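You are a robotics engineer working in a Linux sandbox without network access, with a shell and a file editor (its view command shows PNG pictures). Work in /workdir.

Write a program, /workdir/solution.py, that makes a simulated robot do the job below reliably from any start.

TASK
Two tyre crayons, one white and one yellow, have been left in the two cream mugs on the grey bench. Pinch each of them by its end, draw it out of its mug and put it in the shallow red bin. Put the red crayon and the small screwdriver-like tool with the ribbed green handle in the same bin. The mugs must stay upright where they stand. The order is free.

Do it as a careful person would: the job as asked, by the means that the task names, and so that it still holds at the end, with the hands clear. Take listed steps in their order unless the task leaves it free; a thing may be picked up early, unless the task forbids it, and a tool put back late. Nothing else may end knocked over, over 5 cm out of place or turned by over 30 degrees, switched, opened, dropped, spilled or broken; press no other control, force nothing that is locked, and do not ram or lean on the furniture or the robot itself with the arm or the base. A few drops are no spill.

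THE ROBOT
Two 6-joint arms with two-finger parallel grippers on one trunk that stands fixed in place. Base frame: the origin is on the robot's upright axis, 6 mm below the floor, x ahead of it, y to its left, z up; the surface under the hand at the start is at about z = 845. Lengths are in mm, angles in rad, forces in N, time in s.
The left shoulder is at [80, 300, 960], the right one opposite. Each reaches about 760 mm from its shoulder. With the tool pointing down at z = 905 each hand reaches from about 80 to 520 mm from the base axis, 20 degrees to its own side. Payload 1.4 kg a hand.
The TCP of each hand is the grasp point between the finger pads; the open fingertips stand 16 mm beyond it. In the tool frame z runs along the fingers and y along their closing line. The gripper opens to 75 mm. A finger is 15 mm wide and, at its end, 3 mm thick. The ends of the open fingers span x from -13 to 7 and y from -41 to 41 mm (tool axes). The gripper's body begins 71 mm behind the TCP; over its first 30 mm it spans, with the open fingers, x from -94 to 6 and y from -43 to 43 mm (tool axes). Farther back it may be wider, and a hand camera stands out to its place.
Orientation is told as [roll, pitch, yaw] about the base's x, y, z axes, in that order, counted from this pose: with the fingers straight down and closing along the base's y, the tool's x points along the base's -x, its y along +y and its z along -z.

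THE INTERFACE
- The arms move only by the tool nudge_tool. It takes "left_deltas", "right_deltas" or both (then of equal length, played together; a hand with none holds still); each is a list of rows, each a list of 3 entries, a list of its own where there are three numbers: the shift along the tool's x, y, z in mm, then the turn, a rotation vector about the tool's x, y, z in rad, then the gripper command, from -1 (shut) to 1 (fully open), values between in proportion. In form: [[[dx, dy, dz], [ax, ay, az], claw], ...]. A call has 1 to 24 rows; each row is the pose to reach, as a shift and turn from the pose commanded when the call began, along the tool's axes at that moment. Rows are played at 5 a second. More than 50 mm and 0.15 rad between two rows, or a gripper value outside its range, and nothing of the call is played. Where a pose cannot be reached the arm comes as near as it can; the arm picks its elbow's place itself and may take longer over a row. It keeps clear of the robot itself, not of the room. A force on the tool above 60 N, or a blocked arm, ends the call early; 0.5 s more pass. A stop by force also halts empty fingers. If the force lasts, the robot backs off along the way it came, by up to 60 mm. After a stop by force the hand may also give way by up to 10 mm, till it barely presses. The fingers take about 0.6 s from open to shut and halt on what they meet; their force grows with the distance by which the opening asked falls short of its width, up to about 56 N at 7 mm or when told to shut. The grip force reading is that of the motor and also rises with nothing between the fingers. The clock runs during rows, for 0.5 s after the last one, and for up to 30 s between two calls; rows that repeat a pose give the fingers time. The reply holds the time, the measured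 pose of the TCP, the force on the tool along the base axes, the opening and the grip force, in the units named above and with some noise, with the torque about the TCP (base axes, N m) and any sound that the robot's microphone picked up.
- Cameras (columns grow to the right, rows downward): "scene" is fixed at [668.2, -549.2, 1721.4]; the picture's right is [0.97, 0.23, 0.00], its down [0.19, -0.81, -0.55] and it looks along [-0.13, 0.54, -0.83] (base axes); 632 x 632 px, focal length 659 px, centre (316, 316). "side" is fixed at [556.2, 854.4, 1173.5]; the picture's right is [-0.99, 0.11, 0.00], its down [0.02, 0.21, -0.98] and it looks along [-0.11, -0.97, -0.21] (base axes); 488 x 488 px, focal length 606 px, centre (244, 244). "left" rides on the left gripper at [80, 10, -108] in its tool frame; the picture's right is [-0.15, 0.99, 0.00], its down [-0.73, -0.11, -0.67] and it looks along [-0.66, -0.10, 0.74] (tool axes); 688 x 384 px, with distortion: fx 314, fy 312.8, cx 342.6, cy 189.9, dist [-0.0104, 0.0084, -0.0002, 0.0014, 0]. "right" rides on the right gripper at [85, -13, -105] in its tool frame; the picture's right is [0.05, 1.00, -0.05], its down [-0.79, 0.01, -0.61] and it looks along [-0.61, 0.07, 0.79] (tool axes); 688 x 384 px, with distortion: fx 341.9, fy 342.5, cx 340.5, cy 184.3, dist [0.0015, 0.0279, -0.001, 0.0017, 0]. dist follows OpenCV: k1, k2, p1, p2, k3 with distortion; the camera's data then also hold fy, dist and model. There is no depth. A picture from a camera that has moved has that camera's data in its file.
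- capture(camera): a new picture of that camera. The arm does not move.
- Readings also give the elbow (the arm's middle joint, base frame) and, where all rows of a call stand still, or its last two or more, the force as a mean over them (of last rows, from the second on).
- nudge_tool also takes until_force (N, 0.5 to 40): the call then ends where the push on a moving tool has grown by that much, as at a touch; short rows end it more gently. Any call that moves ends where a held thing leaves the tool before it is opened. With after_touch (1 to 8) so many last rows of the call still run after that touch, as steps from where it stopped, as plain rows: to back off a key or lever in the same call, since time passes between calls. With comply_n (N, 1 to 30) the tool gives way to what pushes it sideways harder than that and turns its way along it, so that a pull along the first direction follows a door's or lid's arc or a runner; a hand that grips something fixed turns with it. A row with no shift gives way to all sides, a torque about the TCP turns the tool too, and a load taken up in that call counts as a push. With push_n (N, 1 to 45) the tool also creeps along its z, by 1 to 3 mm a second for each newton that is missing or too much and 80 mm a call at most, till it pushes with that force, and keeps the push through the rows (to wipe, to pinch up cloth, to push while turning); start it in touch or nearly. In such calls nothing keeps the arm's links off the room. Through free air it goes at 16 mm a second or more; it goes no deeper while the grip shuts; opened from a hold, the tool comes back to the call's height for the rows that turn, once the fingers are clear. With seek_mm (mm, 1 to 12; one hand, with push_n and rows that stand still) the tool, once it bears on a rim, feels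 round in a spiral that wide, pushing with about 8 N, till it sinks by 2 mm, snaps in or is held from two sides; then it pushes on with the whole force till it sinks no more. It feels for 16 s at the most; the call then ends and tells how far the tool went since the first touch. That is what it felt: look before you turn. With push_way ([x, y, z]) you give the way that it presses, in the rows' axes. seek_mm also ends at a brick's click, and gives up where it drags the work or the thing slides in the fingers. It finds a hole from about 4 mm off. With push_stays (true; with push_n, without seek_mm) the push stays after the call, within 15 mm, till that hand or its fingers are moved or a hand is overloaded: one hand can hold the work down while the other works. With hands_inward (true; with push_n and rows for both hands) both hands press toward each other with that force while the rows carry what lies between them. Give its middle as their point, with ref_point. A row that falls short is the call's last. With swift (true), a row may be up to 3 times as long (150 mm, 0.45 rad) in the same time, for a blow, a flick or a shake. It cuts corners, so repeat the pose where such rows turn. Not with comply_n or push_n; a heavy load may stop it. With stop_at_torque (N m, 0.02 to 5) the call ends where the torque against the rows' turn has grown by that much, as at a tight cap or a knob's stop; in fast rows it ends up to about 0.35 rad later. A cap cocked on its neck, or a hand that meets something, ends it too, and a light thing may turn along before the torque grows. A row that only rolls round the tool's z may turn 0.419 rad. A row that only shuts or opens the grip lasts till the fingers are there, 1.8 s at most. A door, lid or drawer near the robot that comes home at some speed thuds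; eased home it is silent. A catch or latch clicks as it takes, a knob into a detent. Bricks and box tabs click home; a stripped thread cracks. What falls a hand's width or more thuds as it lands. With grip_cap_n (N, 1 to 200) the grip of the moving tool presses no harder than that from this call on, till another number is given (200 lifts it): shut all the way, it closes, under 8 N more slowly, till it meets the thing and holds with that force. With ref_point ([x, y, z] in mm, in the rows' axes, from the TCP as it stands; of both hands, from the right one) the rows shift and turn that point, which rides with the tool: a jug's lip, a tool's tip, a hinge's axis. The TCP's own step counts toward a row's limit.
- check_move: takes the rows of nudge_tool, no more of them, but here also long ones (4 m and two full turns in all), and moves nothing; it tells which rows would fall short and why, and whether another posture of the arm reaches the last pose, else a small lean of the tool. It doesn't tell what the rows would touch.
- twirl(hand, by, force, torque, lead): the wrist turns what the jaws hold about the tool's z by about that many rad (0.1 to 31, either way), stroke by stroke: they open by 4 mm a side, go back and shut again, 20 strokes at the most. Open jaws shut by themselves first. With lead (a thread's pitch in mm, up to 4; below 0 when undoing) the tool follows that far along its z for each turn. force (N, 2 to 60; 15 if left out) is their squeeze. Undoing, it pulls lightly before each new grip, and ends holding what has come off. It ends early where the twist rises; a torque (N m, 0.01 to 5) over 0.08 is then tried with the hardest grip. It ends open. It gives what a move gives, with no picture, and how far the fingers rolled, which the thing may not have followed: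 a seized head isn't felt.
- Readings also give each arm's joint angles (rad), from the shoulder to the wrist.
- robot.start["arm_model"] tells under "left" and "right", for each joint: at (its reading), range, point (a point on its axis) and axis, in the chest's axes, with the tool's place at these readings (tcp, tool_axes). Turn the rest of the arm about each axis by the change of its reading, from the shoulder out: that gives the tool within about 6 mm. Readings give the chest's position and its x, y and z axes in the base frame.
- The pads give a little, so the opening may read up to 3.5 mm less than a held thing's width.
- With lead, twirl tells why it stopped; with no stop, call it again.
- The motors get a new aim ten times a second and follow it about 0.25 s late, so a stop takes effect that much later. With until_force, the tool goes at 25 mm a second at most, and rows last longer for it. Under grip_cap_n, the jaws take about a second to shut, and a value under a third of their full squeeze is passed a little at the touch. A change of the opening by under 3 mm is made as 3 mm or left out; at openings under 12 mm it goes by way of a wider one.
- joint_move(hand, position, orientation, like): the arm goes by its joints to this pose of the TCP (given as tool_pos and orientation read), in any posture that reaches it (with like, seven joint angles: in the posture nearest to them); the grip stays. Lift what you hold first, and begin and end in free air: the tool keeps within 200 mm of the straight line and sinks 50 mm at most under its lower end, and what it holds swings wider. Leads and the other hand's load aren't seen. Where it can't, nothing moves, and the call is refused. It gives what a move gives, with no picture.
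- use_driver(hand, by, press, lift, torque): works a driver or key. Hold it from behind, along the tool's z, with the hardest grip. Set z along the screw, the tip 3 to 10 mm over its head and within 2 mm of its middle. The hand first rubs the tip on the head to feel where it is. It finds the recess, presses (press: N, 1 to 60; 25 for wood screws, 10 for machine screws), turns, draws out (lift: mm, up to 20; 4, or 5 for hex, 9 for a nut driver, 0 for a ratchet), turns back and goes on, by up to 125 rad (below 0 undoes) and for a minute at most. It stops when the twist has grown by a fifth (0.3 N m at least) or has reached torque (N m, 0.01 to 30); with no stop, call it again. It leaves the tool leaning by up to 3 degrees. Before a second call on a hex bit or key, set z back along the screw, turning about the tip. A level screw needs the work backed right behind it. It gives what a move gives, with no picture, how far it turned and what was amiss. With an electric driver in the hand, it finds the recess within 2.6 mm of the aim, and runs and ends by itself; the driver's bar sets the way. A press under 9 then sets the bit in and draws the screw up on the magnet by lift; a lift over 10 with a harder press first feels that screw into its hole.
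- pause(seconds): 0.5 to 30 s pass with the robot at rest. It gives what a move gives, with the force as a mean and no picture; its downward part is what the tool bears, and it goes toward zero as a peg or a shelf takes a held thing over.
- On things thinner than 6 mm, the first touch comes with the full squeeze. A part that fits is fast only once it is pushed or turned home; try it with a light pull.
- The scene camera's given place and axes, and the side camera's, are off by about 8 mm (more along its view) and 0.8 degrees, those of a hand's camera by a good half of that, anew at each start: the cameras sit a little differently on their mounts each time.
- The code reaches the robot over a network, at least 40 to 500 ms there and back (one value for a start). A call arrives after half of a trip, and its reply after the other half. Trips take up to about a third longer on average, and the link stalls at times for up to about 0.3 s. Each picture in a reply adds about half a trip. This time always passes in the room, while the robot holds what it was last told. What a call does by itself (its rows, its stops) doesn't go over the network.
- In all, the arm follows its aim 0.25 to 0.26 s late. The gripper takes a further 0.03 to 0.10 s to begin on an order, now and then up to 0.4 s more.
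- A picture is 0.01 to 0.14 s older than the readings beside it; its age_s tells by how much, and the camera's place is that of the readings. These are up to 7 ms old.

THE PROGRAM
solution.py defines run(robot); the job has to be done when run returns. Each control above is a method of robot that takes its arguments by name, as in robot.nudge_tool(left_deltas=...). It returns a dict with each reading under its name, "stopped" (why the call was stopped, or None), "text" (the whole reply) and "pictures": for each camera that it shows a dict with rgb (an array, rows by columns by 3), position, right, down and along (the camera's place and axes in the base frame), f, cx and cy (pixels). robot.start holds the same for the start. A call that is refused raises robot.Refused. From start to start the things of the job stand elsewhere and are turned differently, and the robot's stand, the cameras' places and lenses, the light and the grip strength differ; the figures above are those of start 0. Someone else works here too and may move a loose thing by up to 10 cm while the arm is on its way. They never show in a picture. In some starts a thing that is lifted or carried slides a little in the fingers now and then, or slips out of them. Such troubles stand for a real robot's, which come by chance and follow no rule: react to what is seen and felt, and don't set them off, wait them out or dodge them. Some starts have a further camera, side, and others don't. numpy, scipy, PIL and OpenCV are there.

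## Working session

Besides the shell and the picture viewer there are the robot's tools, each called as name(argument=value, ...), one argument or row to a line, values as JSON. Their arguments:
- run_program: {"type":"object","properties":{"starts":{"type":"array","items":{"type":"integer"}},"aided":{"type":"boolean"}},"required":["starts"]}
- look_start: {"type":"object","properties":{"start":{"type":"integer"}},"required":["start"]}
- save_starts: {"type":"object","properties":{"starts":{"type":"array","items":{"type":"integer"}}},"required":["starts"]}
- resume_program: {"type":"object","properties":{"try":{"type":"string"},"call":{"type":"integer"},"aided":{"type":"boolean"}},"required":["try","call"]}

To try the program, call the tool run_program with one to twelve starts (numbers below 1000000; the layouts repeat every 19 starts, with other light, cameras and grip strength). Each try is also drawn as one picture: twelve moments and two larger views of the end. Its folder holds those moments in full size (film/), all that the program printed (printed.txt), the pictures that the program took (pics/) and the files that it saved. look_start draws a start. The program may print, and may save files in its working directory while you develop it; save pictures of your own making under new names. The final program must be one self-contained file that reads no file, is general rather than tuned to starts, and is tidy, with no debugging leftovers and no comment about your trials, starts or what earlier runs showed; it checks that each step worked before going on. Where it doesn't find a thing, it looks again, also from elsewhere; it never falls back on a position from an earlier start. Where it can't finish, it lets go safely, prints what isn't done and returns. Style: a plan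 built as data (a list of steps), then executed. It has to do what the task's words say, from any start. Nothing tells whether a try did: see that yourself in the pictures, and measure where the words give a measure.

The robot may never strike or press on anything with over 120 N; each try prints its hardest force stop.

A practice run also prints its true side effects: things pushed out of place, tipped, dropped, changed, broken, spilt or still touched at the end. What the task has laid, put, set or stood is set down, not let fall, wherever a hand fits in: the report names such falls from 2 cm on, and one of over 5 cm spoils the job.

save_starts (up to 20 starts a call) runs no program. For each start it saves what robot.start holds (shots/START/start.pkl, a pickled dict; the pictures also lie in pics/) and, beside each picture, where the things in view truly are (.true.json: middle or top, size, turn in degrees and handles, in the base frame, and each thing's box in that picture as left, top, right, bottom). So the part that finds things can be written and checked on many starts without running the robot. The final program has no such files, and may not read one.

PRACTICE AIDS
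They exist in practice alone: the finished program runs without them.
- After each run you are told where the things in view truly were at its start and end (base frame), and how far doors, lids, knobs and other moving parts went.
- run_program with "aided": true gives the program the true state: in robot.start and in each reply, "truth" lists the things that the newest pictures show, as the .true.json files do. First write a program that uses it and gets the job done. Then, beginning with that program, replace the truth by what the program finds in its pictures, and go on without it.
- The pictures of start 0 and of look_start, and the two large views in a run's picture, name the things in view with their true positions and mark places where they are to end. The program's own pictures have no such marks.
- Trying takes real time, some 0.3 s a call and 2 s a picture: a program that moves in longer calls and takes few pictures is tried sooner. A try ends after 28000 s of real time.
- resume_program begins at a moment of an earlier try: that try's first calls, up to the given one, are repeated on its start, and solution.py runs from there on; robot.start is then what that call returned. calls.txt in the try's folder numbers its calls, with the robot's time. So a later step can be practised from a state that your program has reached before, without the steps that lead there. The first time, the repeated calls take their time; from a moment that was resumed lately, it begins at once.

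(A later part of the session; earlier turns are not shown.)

```bash
cd /workdir && ls -la . dev dev/src runs && cat dev/src/10_head.py dev/src/20_shapes.py
```

```text
.:
total 44
drwxr-xr-x  7 agent agent  4096 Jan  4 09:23 .
drwxr-xr-x 22 root  root   4096 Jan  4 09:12 ..
drwxr-xr-x  3 agent agent  4096 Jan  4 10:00 dev
drwxr-xr-x  2 agent agent  4096 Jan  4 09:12 pics
drwxr-xr-x  8 agent agent  4096 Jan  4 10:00 runs
drwxr-xr-x 62 agent agent  4096 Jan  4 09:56 shots
-rw-r--r--  1 agent agent 15517 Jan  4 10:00 solution.py
drwxr-xr-x  3 agent agent  4096 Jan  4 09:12 start0

dev:
total 14452
drwxr-xr-x 3 agent agent    4096 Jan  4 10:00 .
drwxr-xr-x 7 agent agent    4096 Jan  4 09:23 ..
-rw-r--r-- 1 agent agent    5822 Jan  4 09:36 003_start13.cams
-rw-r--r-- 1 agent agent    2306 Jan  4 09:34 003_start13.e
-rw-r--r-- 1 agent agent    5822 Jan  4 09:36 003_start4.cams
-rw-r--r-- 1 agent agent    2306 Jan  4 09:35 003_start4.e
-rw-r--r-- 1 agent agent    5822 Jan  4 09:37 003_start7.cams
-rw-r--r-- 1 agent agent    2306 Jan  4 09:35 003_start7.e
-rw-r--r-- 1 agent agent 3368678 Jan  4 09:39 a.png
-rw-r--r-- 1 agent agent    2204 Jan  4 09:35 bund.py
-rw-r--r-- 1 agent agent    2848 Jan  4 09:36 bund2.py
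-rw-r--r-- 1 agent agent    3036 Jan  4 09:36 bund3.py
-rw-r--r-- 1 agent agent    2351 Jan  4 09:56 col.py
-rw-r--r-- 1 agent agent    2693 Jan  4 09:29 exp2.py
-rw-r--r-- 1 agent agent    1058 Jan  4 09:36 exp3.py
-rw-r--r-- 1 agent agent    1908 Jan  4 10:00 exp4.py
-rw-r--r-- 1 agent agent    1318 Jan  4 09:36 expbase.py
-rw-r--r-- 1 agent agent    2243 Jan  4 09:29 kin.py
-rw-r--r-- 1 agent agent 3521347 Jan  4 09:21 m0.png
-rw-r--r-- 1 agent agent 3196325 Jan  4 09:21 m1.png
-rw-r--r-- 1 agent agent 3404558 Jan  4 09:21 m2.png
-rw-r--r-- 1 agent agent 1199585 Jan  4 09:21 m3.png
-rw-r--r-- 1 agent agent     773 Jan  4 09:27 mont.py
-rw-r--r-- 1 agent agent    7818 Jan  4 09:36 off.py
drwxr-xr-x 2 agent agent    4096 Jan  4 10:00 src

dev/src:
total 28
drwxr-xr-x 2 agent agent 4096 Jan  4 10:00 .
drwxr-xr-x 3 agent agent 4096 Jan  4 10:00 ..
-rw-r--r-- 1 agent agent 2713 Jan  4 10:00 10_head.py
-rw-r--r-- 1 agent agent 4478 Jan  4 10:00 20_shapes.py
-rw-r--r-- 1 agent agent 6418 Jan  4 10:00 50_arm.py

runs:
total 32
drwxr-xr-x 8 agent agent 4096 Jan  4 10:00 .
drwxr-xr-x 7 agent agent 4096 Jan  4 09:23 ..
drwxr-xr-x 4 agent agent 4096 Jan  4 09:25 002_start0
drwxr-xr-x 4 agent agent 4096 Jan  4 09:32 003_start13
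drwxr-xr-x 4 agent agent 4096 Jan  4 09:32 003_start4
drwxr-xr-x 4 agent agent 4096 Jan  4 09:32 003_start7
drwxr-xr-x 4 agent agent 4096 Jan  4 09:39 004_start0
drwxr-xr-x 4 agent agent 4096 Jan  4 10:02 007_start6
"""Clear three tyre crayons and a valve core driver into the red bin.

The outlines of the things and of the fingers are fitted to every picture, which
tells where the things are and how far the arms' readings are off.  The job itself
is the list of steps that make_plan builds and run executes.

Units are mm, rad and N.  A pose is a 4 x 4 matrix; most functions also take stacks.
"""
import itertools
from dataclasses import dataclass

import cv2
import numpy as np
from scipy import ndimage
from scipy.spatial.transform import Rotation

HANDS = ("left", "right")
X, Y, Z = np.eye(3)
TOOL_DOWN = np.diag([-1.0, 1.0, -1.0])
WORK_AREA = ((220, 900), (-620, 660))   # x and y range of the bench that is searched
START_HEIGHT = 47.0                     # about how far over the bench the hands start


class Trouble(Exception):
    """A step did not work out as planned."""


# ----------------------------------------------------------------------------- geometry

def pose(rotation=np.eye(3), position=(0, 0, 0)):
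    rotation, position = np.asarray(rotation, float), np.asarray(position, float)
    result = np.zeros(np.broadcast_shapes(rotation.shape[:-2], position.shape[:-1]) + (4, 4))
    result[..., :3, :3], result[..., :3, 3], result[..., 3, 3] = rotation, position, 1
    return result


def shift(vector):
    return pose(position=vector)


def turn(axis, angle):
    """Rotation matrices about a unit axis."""
    vector = np.asarray(angle, float)[..., None] * axis
    return Rotation.from_rotvec(vector.reshape(-1, 3)).as_matrix().reshape(vector.shape + (3,))


def turn_about(point, axis, angle):
    return shift(point) @ pose(turn(axis, angle)) @ shift(-point)


def twist(vector):
    """The pose made of a shift and a rotation vector."""
    return pose(cv2.Rodrigues(np.asarray(vector[3:6], float))[0], vector[:3])


def frame(x_axis, y_axis):
    return np.stack(np.broadcast_arrays(x_axis, y_axis, np.cross(x_axis, y_axis)), -1)


def apply(transform, points):
    """Transforms points of shape (..., n, 3)."""
    return points @ np.swapaxes(transform[..., :3, :3], -1, -2) + transform[..., None, :3, 3]


def spot(transform, point):
    """Transforms one point."""
    return apply(transform, np.asarray(point, float)[..., None, :])[..., 0, :]


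def norm(vectors):
    return np.linalg.norm(vectors, axis=-1)


def unit(vectors):
    return vectors / np.maximum(norm(vectors), 1e-9)[..., None]


def ramp(value, low, high):
    return np.clip((value - low) / (high - low), 0, 1)


def grid(*ranges):
    """All combinations of the given values, one to a row."""
    return np.stack(np.meshgrid(*ranges, indexing="ij"), -1).reshape(-1, len(ranges)).astype(float)


inverse = np.linalg.inv


# ------------------------------------------------------------------------------- shapes
# A shape has convex parts, given by their corners, from which its outline in a picture
# is drawn, and a distance function for what it hides and what would touch it.

def rings(profile, axis, sides):
    """Corners of a turned body, from (radius, place along the axis) pairs."""
    spokes = turn(axis, np.arange(sides) * 2 * np.pi / sides) @ Y
    return np.concatenate([radius * spokes + place * axis for radius, place in profile])


def box_distance(points, corners):
    beyond = np.maximum(corners.min(0) - points, points - corners.max(0))
    return norm(np.maximum(beyond, 0)) + np.minimum(beyond.max(-1), 0)


class Mug:
    """Stands on its origin, with the handle toward x."""
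    height, floor, lip, wall = 95.0, 6.0, 38.2, 2.0     # lip: middle radius; wall: half of it
    rest, size_spread = 0.0, 0.01
    parts = [rings([(35.6, 0), (38.1, 3), (40.2, 93), (39.6, 94.4), (38.2, 95)], Z, 48)]
    mouth = rings([(lip, height - wall)], Z, 48)
    handle = np.array([[44 + 28 * np.cos(a), 0, 52 + 28 * np.sin(a)]
                       for a in np.linspace(-1.2, 1.2, 9)])

    def distance(self, points):
        x, y, z = np.moveaxis(points, -1, 0)
        radius, level = np.hypot(x, y), np.clip(z, 0, self.height - self.wall)
        side = np.hypot(radius - self.lip + 0.022 * (self.height - level), z - level) - self.wall
        loop = np.hypot(np.hypot(x - 44, z - 52) - 28, y) - 7
        return np.minimum(side, np.maximum(loop, self.lip - x))


class Bin:
    """Stands on its origin, long along x, with the low wall toward -y."""
    length, width, height, low, wall, floor = 76.5, 52.5, 46.5, 24.0, 2.5, 3.0
    rest, size_spread, mouth = 0.0, 0.04, None
    parts = [grid([-length, length], [-width, width], [0, floor]),
             grid([-length, length], [width - wall, width], [0, height]),
             grid([-length, length], [-width, wall - width], [0, low]),
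             grid([-length, wall - length], [-width, width], [0, height]),
             grid([length - wall, length], [-width, width], [0, height])]

    def distance(self, points):
        return np.min([box_distance(points, part) for part in self.parts], 0)

    def room(self, points):
        """How far inside the walls the points are, seen from above."""
        return (np.array([self.length, self.width]) - self.wall - np.abs(points[..., :2])).min(-1)


class Rod:
    """A turned thing with its blunt end at the origin and its point toward x."""
    size_spread, mouth = 0.01, None

    def __init__(self, *profiles):
        self.parts = [rings(profile, X, 16) for profile in profiles]
        self.radii, self.places = np.concatenate(profiles).T
        self.rest, self.body = profiles[0][1]           # radius and length of the thick part
        self.length = self.places[-1]

    def radius(self, place):
        return np.interp(place, self.places, self.radii)

    def distance(self, points):
        side = norm(points[..., 1:]) - self.radius(points[..., 0])
        end = np.abs(points[..., 0] - self.length / 2) - self.length / 2
        return np.where(end > 0, np.hypot(end, np.maximum(side, 0)), side)

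    def beads(self, count=13):
        """Centres and radii of balls that fill it."""
        places = np.linspace(self.rest / 2, self.length - 2, count)
        return places[:, None] * X, self.radius(places)


MUG, BIN = Mug(), Bin()
CRAYON = Rod([(8.1, 0), (8.1, 99), (2.0, 115)])
DRIVER = Rod([(10.7, 0), (10.7, 68)], [(1.7, 68.1), (1.7, 120)])

# A finger is a wedge.  At these places along the tool's z: its thickness, the x of its
# slanting edge, and how far its inner face falls back.  Its straight edge is at FINGER_EDGE.
FINGER_Z = np.array([-62.0, -50.0, -40.0, -30.0, -4.0, 16.0])
FINGER_THICKNESS = np.array([26.0, 26.0, 22.0, 17.5, 7.0, 2.5])
FINGER_SLANT = np.array([-92.0, -92.0, -62.0, -48.0, -23.0, -3.0])
FINGER_GAP = np.array([3.0, 2.8, 2.4, 2.0, 0.9, 0.0])
FINGER_EDGE = 6.5


def finger_corners(z, width):
    """The four corners of the +y finger's cross-sections at z: (..., 4, 3)."""
    inner = width / 2 + np.interp(z, FINGER_Z, FINGER_GAP)
    outer = width / 2 + np.interp(z, FINGER_Z, FINGER_THICKNESS)
    slant, edge = np.interp(z, FINGER_Z, FINGER_SLANT), np.full(np.shape(z), FINGER_EDGE)
    return np.stack([np.stack([x, y, z], -1)
                     for x, y in ((edge, outer), (edge, inner), (slant, inner), (slant, outer))], -2)
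```

```bash
cd /workdir && cat dev/src/50_arm.py dev/exp4.py
```

```text
# --------------------------------------------------------------------------------- arms

class Arm:
    """Kinematics and motion of one arm, in terms of what its motors read.

    A posture is: base yaw, shoulder, elbow, wrist pitch, wrist side tilt, roll.
    """
    FRICTION = np.array([0.004, 0.012, 0.003, 0.002, 0.004, 0.005])    # lag of a moving joint
    LOWEST = np.array([-1.6, -1.3, 0.52, -1.47, -1.4, -2.0])
    HIGHEST = np.array([1.6, 1.9, 2.85, 1.47, 1.4, 2.0])
    REST = np.array([0.0, -0.65, 2.05, 0.95, 0.0, 0.0])
    MAX_WIDTH, MAX_ROWS = 75.0, 24

    def __init__(self, robot, name):
        self.robot, self.name = robot, name
        model, chest = robot.start["arm_model"][name], robot.start["chest position"]
        base, shoulder, _, elbow, pitch, tilt, roll = np.array(model["point"]) + chest
        roll_axis, forearm = np.array(model["axis"][6]), pitch - elbow
        wrist = roll + roll_axis * ((tilt - roll) @ roll_axis)
        self.base = np.array([base[0], base[1], shoulder[2]])
        self.offset = norm(shoulder - self.base)
        self.links = norm(np.array([elbow - shoulder, forearm, wrist - pitch]))
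        self.crook = model["at"][1] + model["at"][3] - np.arctan2(norm(forearm[:2]), forearm[2])
        self.wrist = np.array(model["tool_axes"]) @ (wrist - model["tcp"] - chest)
        self.read(robot.start)
        self.aim, self.opening = self.posture, self.width

    def forward(self, posture):
        yaw, shoulder, elbow, pitch, tilt, roll = np.moveaxis(posture, -1, 0)
        slopes = np.stack([shoulder, shoulder + elbow - self.crook, shoulder + elbow + pitch], -1)
        out, up = self.offset + np.sin(slopes) @ self.links, np.cos(slopes) @ self.links
        wrist = self.base + np.stack([out * np.cos(yaw), out * np.sin(yaw), up], -1)
        rotation = turn(Z, yaw) @ turn(Y, slopes[..., 2]) @ turn(X, tilt) @ turn(Z, roll)
        return pose(rotation, wrist - rotation @ self.wrist)

    def backward(self, tool):
        """The posture for a tool pose; the elbow comes out straight where it is too far."""
        wrist = spot(tool, self.wrist) - self.base
        yaw = np.arctan2(wrist[..., 1], wrist[..., 0])
        rest = turn(Z, -yaw) @ tool[..., :3, :3]
        slope = np.arctan2(rest[..., 0, 2], rest[..., 2, 2]) % (2 * np.pi)
        tilt = -np.arcsin(np.clip(rest[..., 1, 2], -1, 1))
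        roll = np.arctan2(rest[..., 1, 0], rest[..., 1, 1])
        upper, fore, last = self.links
        out = norm(wrist[..., :2]) - self.offset - last * np.sin(slope)
        up = wrist[..., 2] - last * np.cos(slope)
        bend = np.arccos(np.clip((out**2 + up**2 - upper**2 - fore**2) / (2 * upper * fore), -1, 1))
        shoulder = np.arctan2(out, up) - np.arctan2(fore * np.sin(bend), upper + fore * np.cos(bend))
        elbow = bend + self.crook
        return np.stack([yaw, shoulder, elbow, slope - shoulder - elbow, tilt, roll], -1)

    def slack(self, posture):
        """How far the posture is from the nearest joint limit; below 0 it is out of reach."""
        return np.minimum(posture - self.LOWEST, self.HIGHEST - posture).min(-1)

    def read(self, reply):
        rotation = Rotation.from_euler("xyz", reply[f"{self.name}_orientation"]).as_matrix()
        self.posture = self.backward(pose(rotation @ TOOL_DOWN, reply[f"{self.name}_tool_pos"]))
        self.width = reply[f"{self.name}_gripper_width"]
        self.force = np.array(reply[f"{self.name}_force"])

    def play(self, aims, openings=None, **options):
        """Sends one row for each aim."""
        openings = np.broadcast_to(self.opening if openings is None else openings, len(aims))
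        for first in range(0, len(aims), self.MAX_ROWS):
            batch = slice(first, first + self.MAX_ROWS)
            steps = inverse(self.forward(self.aim)) @ self.forward(np.array(aims[batch]))
            rows = [[step[:3, 3].tolist(), Rotation.from_matrix(step[:3, :3]).as_rotvec().tolist(),
                     float(2 * opening / self.MAX_WIDTH - 1)]
                    for step, opening in zip(steps, openings[batch])]
            reply = self.robot.nudge_tool(**{f"{self.name}_deltas": rows}, **options)
            self.read(reply)
            self.aim, self.opening = aims[batch][-1], openings[batch][-1]
            if reply["stopped"] or "out of reach" in reply["text"]:
                self.aim = self.posture
                raise Trouble(f"the {self.name} arm stopped: {reply['stopped'] or 'out of reach'}")

    def anchor(self):
        """Gives the arm an absolute aim where it stands, so that rows count from a known pose."""
        tool, self.aim = self.forward(self.posture), self.posture
        angles = Rotation.from_matrix(tool[:3, :3] @ TOOL_DOWN).as_euler("xyz")
        self.read(self.robot.joint_move(hand=self.name, position=tool[:3, 3].tolist(),
                                        orientation=angles.tolist()))

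    def grip(self, opening, force=200):
        self.play([self.aim] * 2, opening, grip_cap_n=force)

    def follow(self, postures, pace=30.0, opening=None):
        """Moves through the postures at about pace mm a row, leading each joint by its lag."""
        path = np.vstack([self.posture, postures])
        if self.slack(path[1:]).min() < -0.045:
            raise Trouble(f"the {self.name} arm cannot reach that far")
        tools = self.forward(path)
        steps = inverse(tools[:-1]) @ tools[1:]
        lengths = np.maximum(norm(steps[:, :3, 3]), 350 * Rotation.from_matrix(steps[:, :3, :3]).magnitude())
        way = np.concatenate([[0], np.cumsum(lengths + 1e-6)])
        count = int(way[-1] / pace) + 3
        speeds = np.minimum(np.minimum(np.arange(count) + 1, count - np.arange(count)), 3)
        shares = np.concatenate([[0], np.cumsum(speeds)]) / speeds.sum()
        rows = np.stack([np.interp(shares * way[-1], way, joint) for joint in path.T], -1)
        lead, aims = np.clip(self.aim - self.posture, -2 * self.FRICTION, 2 * self.FRICTION), []
        for before, after in zip(rows, rows[1:]):
            wanted = np.sign(after - before) * self.FRICTION
            lacking = np.where((wanted - lead) * wanted > 0, wanted - lead, 0)
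            lead = lead + lacking * ramp(np.abs(after - before), 0, 0.003)
            aims.append(after + lead)
        final = self.opening if opening is None else opening
        self.play(aims, self.opening + (final - self.opening) * shares[1:])


import pickle
LOG=[]
class Rec:
    """development only: records every call"""
    def __init__(s,robot): s.r=robot;s.start=robot.start;s.Refused=robot.Refused;LOG.append(('start',None,robot.start))
    def __getattr__(s,k):
        def f(**kw):
            r=getattr(s.r,k)(**kw);LOG.append((k,kw,r));return r
        return f
def run(robot):
    np.set_printoptions(precision=2,suppress=True,linewidth=170)
    robot=Rec(robot)
    try: main(robot)
    finally: pickle.dump(LOG,open('log.pkl','wb'))
def main(robot):
    arms={h:Arm(robot,h) for h in HANDS}
    def go(a,q,**kw):
        q=np.array(q,float);a.follow(np.linspace(a.posture,q,12)[1:],**kw);print(a.name,'err',(a.forward(a.posture)-a.forward(q))[:3,3],'at',a.forward(q)[:3,3])
    for h,a in arms.items():
        go(a,a.backward(shift(90*Z)@a.forward(a.posture)));go(a,a.REST);a.anchor();robot.capture(camera=h)
    tr=robot.capture(camera='scene')['truth']
    mugs=sorted([t for t in tr if t['name']=='mug'],key=lambda t:-t['centre'][1])
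    for (h,a),m in zip(arms.items(),mugs):
        s=np.array([-1,1,1,1,-1,-1]) if h=='left' else 1
        for q in([.45,-.25,1.65,1.3,0,0],[-.05,.05,1.35,1.42,0,-.3],[.6,.5,.85,1.4,0,.5]):
            go(a,s*np.array(q),opening=3);robot.capture(camera=h)
        c=np.array(m['centre'])-19*turn(Z,np.radians(m['yaw']))[:,0];c[2]=m['foot_top_z'][1]
        az=np.arctan2(*(c-a.base)[1::-1])
        for up,back,t0 in((110,60,0),(50,15,.7)):
            for t in np.arange(t0,1.5,.05):
                q=a.backward(pose(turn(Z,az)@turn(Y,-t)@TOOL_DOWN,c+up*Z-back*turn(Z,az)[:,0]))
                if a.slack(q)>0: break
            go(a,q,opening=40);robot.capture(camera=h)
        T=a.forward(q)
        for d in ([0,0,-5],[0,0,-8],[0,6,-8],[0,6,-5],[-4,0,-5],[-4,0,-5],[-4,-15,-5],[-20,-15,-5]):
            go(a,a.backward(shift(d)@T),pace=6)
        go(a,a.posture-[0,.15,0,0,0,0]);go(a,a.REST)
```

```bash
cd /workdir && cat dev/off.py dev/col.py dev/mont.py
```

```text
import sys; sys.path.insert(0,'/workdir/dev')
from kin import *
from mont import mont
import cv2
from scipy.optimize import least_squares
np.set_printoptions(precision=2,suppress=True,linewidth=190)
def lathe(rings,n,axis,ph=0):
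    a=np.arange(n)*2*np.pi/n+ph
    P=np.concatenate([np.c_[r*np.cos(a),r*np.sin(a),np.full(n,h)] for r,h in rings])
    return P if axis==2 else P[:,[2,0,1]]
def box(x0,x1,y0,y1,z0,z1): return np.array([[x,y,z] for x in(x0,x1) for y in(y0,y1) for z in(z0,z1)],float)
SH=dict(mr0=35.8,mz1=3.2,mr1=38.1,mr=40.1,mrt=38.7,mri=35,low=.52,wall=2.5,cone=41,ctip=1.8,cr=8.1,hend=8,hr=10.7)
def parts(kind,S,size=None):
    if kind=='mug': return [lathe([(S['mr0'],0),(S['mr1'],S['mz1']),(S['mr'],93),(S['mrt'],95)],48,2)]
    if kind=='crayon': return [lathe([(S['cr'],-57.5),(S['cr'],S['cone']),(S['ctip'],57.5)],16,0)]
    if kind=='driver': return [lathe([(S['hr'],-60),(S['hr'],S['hend'])],16,0),lathe([(1.7,10),(1.7,60)],8,0)]
    if kind=='bin':
        a,b,h=size[0]/2,size[1]/2,size[2];w=S['wall'];l=h*S['low']
        return [box(-a,a,-b,b,0,l),box(-a,a,b-w,b,0,h),box(-a,-a+w,-b,b,0,h),box(a-w,a,-b,b,0,h)]
class Pic:
    def __init__(s,p):
        s.K=np.array([[p['f'],0,p['cx']],[0,p.get('fy',p['f']),p['cy']],[0,0,1]])
        s.rgb=p['rgb']
        if 'dist' in p: s.rgb=cv2.undistort(s.rgb,s.K,np.array(p['dist'],float))
        R=np.c_[p['right'],p['down'],p['along']];u,_,v=np.linalg.svd(R)
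        s.T=pose(u@v,p['position'])
        g=np.log(cv2.GaussianBlur(s.rgb.astype(np.float32),(0,0),.7)+25)
        s.F=np.dstack([g.mean(2),1.5*(g[...,0]-g[...,1]),1.5*((g[...,0]+g[...,1])/2-g[...,2])])
        s.lin=cv2.GaussianBlur(s.rgb.astype(np.float32),(0,0),.7)
        s.h,s.w=s.rgb.shape[:2];s.hide=np.zeros((s.h,s.w),np.uint8)
    def px(s,P): 
        return P[...,:2]/np.maximum(P[...,2:],5)*[s.K[0,0],s.K[1,1]]+s.K[:2,2]
def ap(T,P): return P@T[:3,:3].T+T[:3,3]
def small(e): return pose(Rot.from_rotvec(e[3:6]).as_matrix(),e[:3])
def samp(im,uv): 
    uv=np.asarray(uv,np.float32);return cv2.remap(im,uv[...,0],uv[...,1],cv2.INTER_LINEAR,borderMode=cv2.BORDER_REPLICATE)
def outline(pic,Tc,objs,S,step=5):
    """objs: (kind,T,size). returns per obj (i,j,t,uv,n)"""
    Ti=np.linalg.inv(Tc);hide=pic.hide.copy();out={}
    for k in np.argsort([np.linalg.norm((Ti@o[1])[:3,3]) for o in objs]):
        kind,T,size=objs[k];ps=parts(kind,S,size);V=ap(Ti@T,np.concatenate(ps))
        if V[:,2].min()<20: continue
        U=pic.px(V);o=0;rows=[];own=np.zeros_like(hide)
        for p in ps:
            H=cv2.convexHull(U[o:o+len(p)].astype(np.float32),returnPoints=False)[:,0]+o;o+=len(p)
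            cv2.fillConvexPoly(own,np.round(U[H]*8).astype(np.int32),1,shift=3)
            J=np.roll(H,-1);L=np.linalg.norm(U[J]-U[H],axis=1);c=np.r_[0,np.cumsum(L)];s=np.arange(step/2,c[-1],step)
            e=np.searchsorted(c,s)-1;rows.append(np.c_[H[e],J[e],(s-c[e])/L[e]])
        r=np.concatenate(rows);i,j,t=r[:,0].astype(int),r[:,1].astype(int),r[:,2:]
        t=t/V[j,2:]/(t/V[j,2:]+(1-t)/V[i,2:])
        uv=pic.px(V[i]*(1-t)+V[j]*t);d=U[j]-U[i];n=np.c_[d[:,1],-d[:,0]]/np.linalg.norm(d,axis=1)[:,None]
        ok=(uv>4).all(1)&(uv<[pic.w-5,pic.h-5]).all(1)
        if len(uv): ok&=(samp(own,(uv+2.5*n)[None])[0]==0)&(samp(hide,uv[None])[0]==0)
        out[k]=(i[ok],j[ok],t[ok],uv[ok],n[ok]);hide|=cv2.dilate(own,np.ones((5,5),np.uint8))
    return {k:v for k,v in out.items() if len(v[0])>3}
def search(pic,uv,n,L):
    s=np.arange(-L-1,L+1.01,.5);tn=np.c_[-n[:,1],n[:,0]]
    P=uv[:,None]+s[None,:,None]*n[:,None]
    F=sum(samp(pic.F,P+k*tn[:,None]) for k in(-1.5,0,1.5))/3
    g=np.linalg.norm(F[:,2:]-F[:,:-2],axis=2);ss=s[1:-1]
    pk=(g>=np.roll(g,1,1))&(g>=np.roll(g,-1,1));pk[:,[0,-1]]=False
    sc=pk*np.minimum(g,.15)*np.exp(-.5*(ss/(.7*L))**2);b=sc.argmax(1);r=np.arange(len(b))
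    F=sum(samp(pic.lin,P+k*tn[:,None]) for k in(-1.5,0,1.5))/3
    g2=np.linalg.norm(F[:,2:]-F[:,:-2],axis=2)**2*(np.abs(ss[None]-ss[b][:,None])<=1.6)
    return (g2*ss).sum(1)/(g2.sum(1)+1e-9),g[r,b]*pk[r,b]>.03
def coarse(pic,uv,n,R=50):
    gx=cv2.Sobel(cv2.GaussianBlur(pic.F,(0,0),2),-1,1,0)/8;gy=cv2.Sobel(cv2.GaussianBlur(pic.F,(0,0),2),-1,0,1)/8
    sh=np.stack(np.meshgrid(np.arange(-R,R+1,2),np.arange(-R,R+1,2)),-1).reshape(-1,2)
    P=uv[None]+sh[:,None];g=np.linalg.norm(samp(gx,P)*n[:,:1]+samp(gy,P)*n[:,1:],axis=2)-np.linalg.norm(samp(gx,P)*n[:,1:]-samp(gy,P)*n[:,:1],axis=2)
    return sh[np.clip(g,0,.08).mean(1).argmax()]
def objs_of(truth):
    o=[]
    for t in truth:
        R=turn(2,np.radians(t.get('yaw',0)));c=np.array(t['centre'],float)
        if t['name']=='mug': c=c-R[:,0]*19;c[2]=t['foot_top_z'][0];o.append(('mug',pose(R,c),None))
        if t['name']=='parts bin': c[2]=t['foot_top_z'][0];o.append(('bin',pose(R,c),t['size']))
        if t['name']=='valve core driver': o.append(('driver',pose(R,c),None))
        if t['name']=='tyre crayon' and t['foot_top_z'][1]-t['foot_top_z'][0]<30: o.append(('crayon',pose(R,c),None))
    return o
def hand_mask(pic,C,w):
    Ci=np.linalg.inv(C)
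    for sg in(1,-1):
        for P in (np.array([[10,w/2-3,19],[10,w/2+7,19],[-14,w/2-3,19],[-14,w/2+7,19],[12,w/2+33,-45],[12,w/2-3,-45],[-75,w/2-3,-40]]),box(-75,14,0,w/2+33,-75,-40),box(-75,14,0,55,-75,-55)):
            cv2.fillConvexPoly(pic.hide,cv2.convexHull(pic.px(ap(Ci,P*[1,sg,1])).astype(np.int32)),1)
    pic.hide=cv2.dilate(pic.hide,np.ones((15,15),np.uint8))
def resid(pic,Tc,objs,S,M):
    Ti=np.linalg.inv(Tc);r=[]
    for k,(i,j,t,uv,n) in M.items():
        V=np.concatenate(parts(objs[k][0],S,objs[k][2]))
        r.append(((pic.px(ap(Ti@objs[k][1],V[i]*(1-t)+V[j]*t))-uv)*n).sum(1))
    return np.concatenate(r)
def measure(pic,Tc,objs,S,L):
    M={}
    for k,(i,j,t,uv,n) in outline(pic,Tc,objs,S).items():
        d,ok=search(pic,uv,n,L);M[k]=(i[ok],j[ok],t[ok],(uv+d[:,None]*n)[ok],n[ok])
    return M
def fitcam(pic,objs,S,e=None):
    Ls=(3,2)
    if e is None:
        O=outline(pic,pic.T,objs,S);sh=coarse(pic,np.concatenate([v[3] for v in O.values()]),np.concatenate([v[4] for v in O.values()]))
        e=np.array([0,0,0,sh[1]/pic.K[0,0],-sh[0]/pic.K[0,0],0]);Ls=(14,12,10,8,6,4,3,2)
    for L in Ls:
        M=measure(pic,pic.T@small(e),objs,S,L)
        e=least_squares(lambda e:np.r_[resid(pic,pic.T@small(e),objs,S,M),e/[15,15,15,.1,.1,.1]],e,loss='cauchy',f_scale=L/4,x_scale=[1,1,1,.003,.003,.003]).x
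    return e,M,resid(pic,pic.T@small(e),objs,S,M)
def draw(pic,Tc,objs,S,k=1):
    im=cv2.resize(pic.rgb[...,::-1],None,fx=k,fy=k,interpolation=cv2.INTER_CUBIC)
    for v in outline(pic,Tc,objs,S,3).values():
        for u in v[3]: cv2.circle(im,tuple(np.round((u+.5)*k-.5).astype(int)),1 if k>1 else 0,(0,255,0),-1)
    return im
def load(run):
    L=pickle.load(open(f'/workdir/runs/{run}/log.pkl','rb'));st=L[0][2];out=[];last=st
    for k,a,r in L:
        if k=='go': last=r
        if k=='cap' and a in('left','right'):
            pic=Pic(r['pictures'][a]);pic.hand=a;pic.tool=read(last,a);pic.C=np.linalg.inv(pic.tool)@pic.T;pic.width=last[a+'_gripper_width']
            hand_mask(pic,pic.C,pic.width);pic.objs=objs_of(r['truth']);pic.q=Kin(st,a).ik(pic.tool);out.append(pic)
    return st,out
if __name__=='__main__':
    res={}
    for run in sys.argv[1:]:
        st,pics=load(run);ims=[]
        for pic in pics:
            e,M,r=fitcam(pic,pic.objs,SH);pic.e=e
            E=pic.T@small(e)@np.linalg.inv(pic.C)
            A=turn(2,pic.q[0])
            print(pic.hand[0],pic.q,'dp',A.T@(E[:3,3]-pic.tool[:3,3]),'dr',A.T@np.degrees(Rot.from_matrix(E[:3,:3]@pic.tool[:3,:3].T).as_rotvec()),len(r),round(np.median(np.abs(r)),2))
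            ims.append(draw(pic,pic.T@small(e),pic.objs,SH))
        pickle.dump([p.e for p in pics],open(f'/workdir/dev/{run}.e','wb'))
    mont(ims[::3][:9],3,'/workdir/dev/a.png')
from off import *
import json,glob
def truth(s):
    seen={}
    for f in glob.glob(f'/workdir/shots/{s}/pics/*.true.json'):
        for t in json.load(open(f))['things']: seen[(t['name'],tuple(t['centre']))]=t
    return list(seen.values())
if __name__=='__main__':
  rows={}
  for s in range(60):
    st=pickle.load(open(f'../shots/{s}/start.pkl','rb'));p=Pic(st['pictures']['scene']);tr=truth(s);o=objs_of(tr)
    e,M,r=fitcam(p,o,SH);Ti=np.linalg.inv(p.T@small(e));top=o[0][1][2,3] if o[0][0] in('mug','bin') else [x for x in o if x[0]=='bin'][0][1][2,3]
    G=np.dstack(np.meshgrid(np.arange(400,700,10.),np.arange(-250,300,10.),[top]))
    g=np.log(p.lin+8);bench=np.median(samp(g,p.px(ap(Ti,G))).reshape(-1,3),0)
    def c(P): v=np.median(samp(g,p.px(ap(Ti,np.array(P,float)))[None])[0],0)-bench;return [v.mean(),v[0]-v[1],v[1]-v[2]]
    rows.setdefault('bench',[]).append([np.exp(bench.mean()),bench[0]-bench[1],bench[1]-bench[2]]);rows.setdefault('e',[]).append(e[:3]);rows.setdefault('er',[]).append(np.degrees(e[3:]));rows.setdefault('cam',[]).append(p.T[:3,3])
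    for k,T,sz in o:
        v=p.T[:3,3]-T[:3,3];v[2]=0;v/=np.linalg.norm(v)
        P={'mug':[T[:3,3]+39*turn(2,a)@v+[0,0,z] for a in(-.6,0,.6) for z in(30,60,80)],'bin':ap(T,box(-30,30,-20,20,10,30)),'crayon':ap(T,box(-30,30,-1,1,0,1)),'driver':ap(T,np.array([[x,0,0] for x in range(-55,0,3)]))}[k]
        rows.setdefault(k,[]).append(c(P))
    for t in tr:
        if t['name']=='brake disc':
            P=np.array(t['centre'])+box(-60,60,-90,-70,0,1);u=p.px(ap(Ti,P))
            if (u>0).all() and (u<630).all(): rows.setdefault('disc',[]).append(c(P))
        if t['name']=='oil filter':
            v=c(np.array(t['centre'])+box(-10,10,-10,10,0,30));rows.setdefault('orange' if v[1]>.4 else 'blue' if v[2]<-.3 else 'white' if v[0]>.2 else 'black',[]).append(v)
    for t in json.load(open(f'../shots/{s}/pics/000_scene.true.json'))['things']:
        if t['name']=='tyre crayon' and t['tilt']>30 and 'box' in t:
            b=t['box'];v=g[b[1]:b[3],b[0]:b[2]].reshape(-1,3)-bench;y=v[:,1]-v[:,2]
            if (y>.6).sum()>20: v=np.median(v[y>.6*y.max()],0);rows.setdefault('yellow',[]).append([v.mean(),v[0]-v[1],v[1]-v[2]])
    if 'side' not in st['pictures']: print('no side',s)
  for k,v in rows.items(): print(k,len(v),*np.percentile(v,[0,5,50,95,100],axis=0).T)
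import sys,cv2,numpy as np,os
def mont(ims,cols,out,labels=None,scale=1):
    H=max(i.shape[0] for i in ims);W=max(i.shape[1] for i in ims)
    a=[]
    for k,i in enumerate(ims):
        c=np.zeros((H,W,3),np.uint8);c[:i.shape[0],:i.shape[1]]=i
        c=cv2.resize(c,None,fx=scale,fy=scale,interpolation=cv2.INTER_AREA if scale<1 else cv2.INTER_CUBIC)
        if labels: cv2.putText(c,labels[k],(4,16),0,.5,(0,255,255),1)
        a.append(c)
    while len(a)%cols:a.append(np.zeros_like(a[0]))
    cv2.imwrite(out,np.vstack([np.hstack(a[r:r+cols]) for r in range(0,len(a),cols)]))
if __name__=='__main__':
    cols=int(sys.argv[1]);sc=float(sys.argv[2]);fs=sys.argv[3:]
    mont([cv2.imread(f) for f in fs],cols,'/workdir/dev/a.png',[os.path.basename(f) for f in fs],sc)
```

```bash
cd /workdir && ls runs/007_start6/pics/*.png && cat runs/007_start6/printed.txt | head -70 && python3 dev/mont.py 3 0.9 $(ls runs/007_start6/pics/*.png | grep -v scene | grep -v side | tail -12)
```

```text
runs/007_start6/pics/000_left.png
runs/007_start6/pics/000_right.png
runs/007_start6/pics/000_scene.png
runs/007_start6/pics/000_side.png
runs/007_start6/pics/005_left.png
runs/007_start6/pics/010_right.png
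runs/007_start6/pics/011_scene.png
runs/007_start6/pics/013_left.png
runs/007_start6/pics/016_left.png
runs/007_start6/pics/018_left.png
runs/007_start6/pics/021_left.png
runs/007_start6/pics/023_left.png
runs/007_start6/pics/039_right.png
runs/007_start6/pics/041_right.png
runs/007_start6/pics/044_right.png
runs/007_start6/pics/046_right.png
runs/007_start6/pics/049_right.png
left err [-1.2  0.2 -2.3] at [398.7 302.8 975.6]
left err [-1.38 -0.97  2.53] at [ 291.48  299.97 1070.77]
right err [ 0.3 -0.3 -0.4] at [ 397.4 -300.5  974.4]
right err [-1.88  0.83  3.1 ] at [ 291.58 -300.03 1070.9 ]
left err [ 0.99 -0.25 -2.82] at [ 284.01  191.75 1080.52]
left err [ 0.68  1.42 -2.08] at [ 359.42  327.98 1083.18]
left err [ 1.7  -2.52 -0.06] at [ 401.7    40.62 1067.06]
left err [ 0.35  1.82 -2.  ] at [ 500.55  294.28 1040.  ]
left err [-0.35 -0.39 -0.3 ] at [545.55 293.69 980.  ]
left err [-0.75 -0.29 -1.5 ] at [545.55 293.69 975.  ]
left err [0.65 0.31 1.5 ] at [545.55 293.69 972.  ]
left err [-0.65  1.11 -1.9 ] at [545.55 299.69 972.  ]
left err [-0.75 -0.29 -1.2 ] at [545.55 299.69 975.  ]
left err [ 0.95  0.21 -0.  ] at [541.55 293.69 975.  ]
left err [ 0.55 -0.39  2.2 ] at [541.55 293.69 975.  ]
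left err [-1.85 -0.99 -0.9 ] at [541.55 278.69 975.  ]
left err [ 0.35 -0.29  0.6 ] at [525.55 278.69 975.  ]
left err [-0.58  0.31 -0.53] at [ 518.58  278.79 1042.13]
left err [ 0.42 -0.57  3.43] at [ 291.48  299.97 1070.77]
right err [-0.55  1.45 -2.73] at [ 284.15 -191.75 1080.63]
right err [ 0.14 -0.98 -2.49] at [ 359.56 -328.02 1083.29]
right err [ 0.98  1.05 -0.25] at [ 401.82  -40.65 1067.15]
right err [ 1.73 -2.2  -7.2 ] at [ 647.07 -127.8  1040.  ]
right err [0.75 0.04 1.6 ] at [ 690.25 -115.14  980.  ]
right err [-0.95  0.14 -4.6 ] at [ 690.25 -115.14  975.  ]
right err [-0.45 -1.06 -1.9 ] at [ 690.25 -115.14  972.  ]
right err [0.65 0.44 0.4 ] at [ 690.25 -109.14  972.  ]
right err [ 0.65  0.74 -1.4 ] at [ 690.25 -109.14  975.  ]
right err [-1.25  0.54 -2.3 ] at [ 686.25 -115.14  975.  ]
right err [ 0.25 -1.66  4.7 ] at [ 686.25 -115.14  975.  ]
right err [-0.45 -0.16 -2.2 ] at [ 686.25 -130.14  975.  ]
right err [-0.05  1.14 -2.  ] at [ 670.25 -130.14  975.  ]
right err [-0.1   0.25 -0.97] at [ 661.7  -131.35 1064.57]
right err [-0.38 -1.67  4.5 ] at [ 291.58 -300.03 1070.9 ]
```

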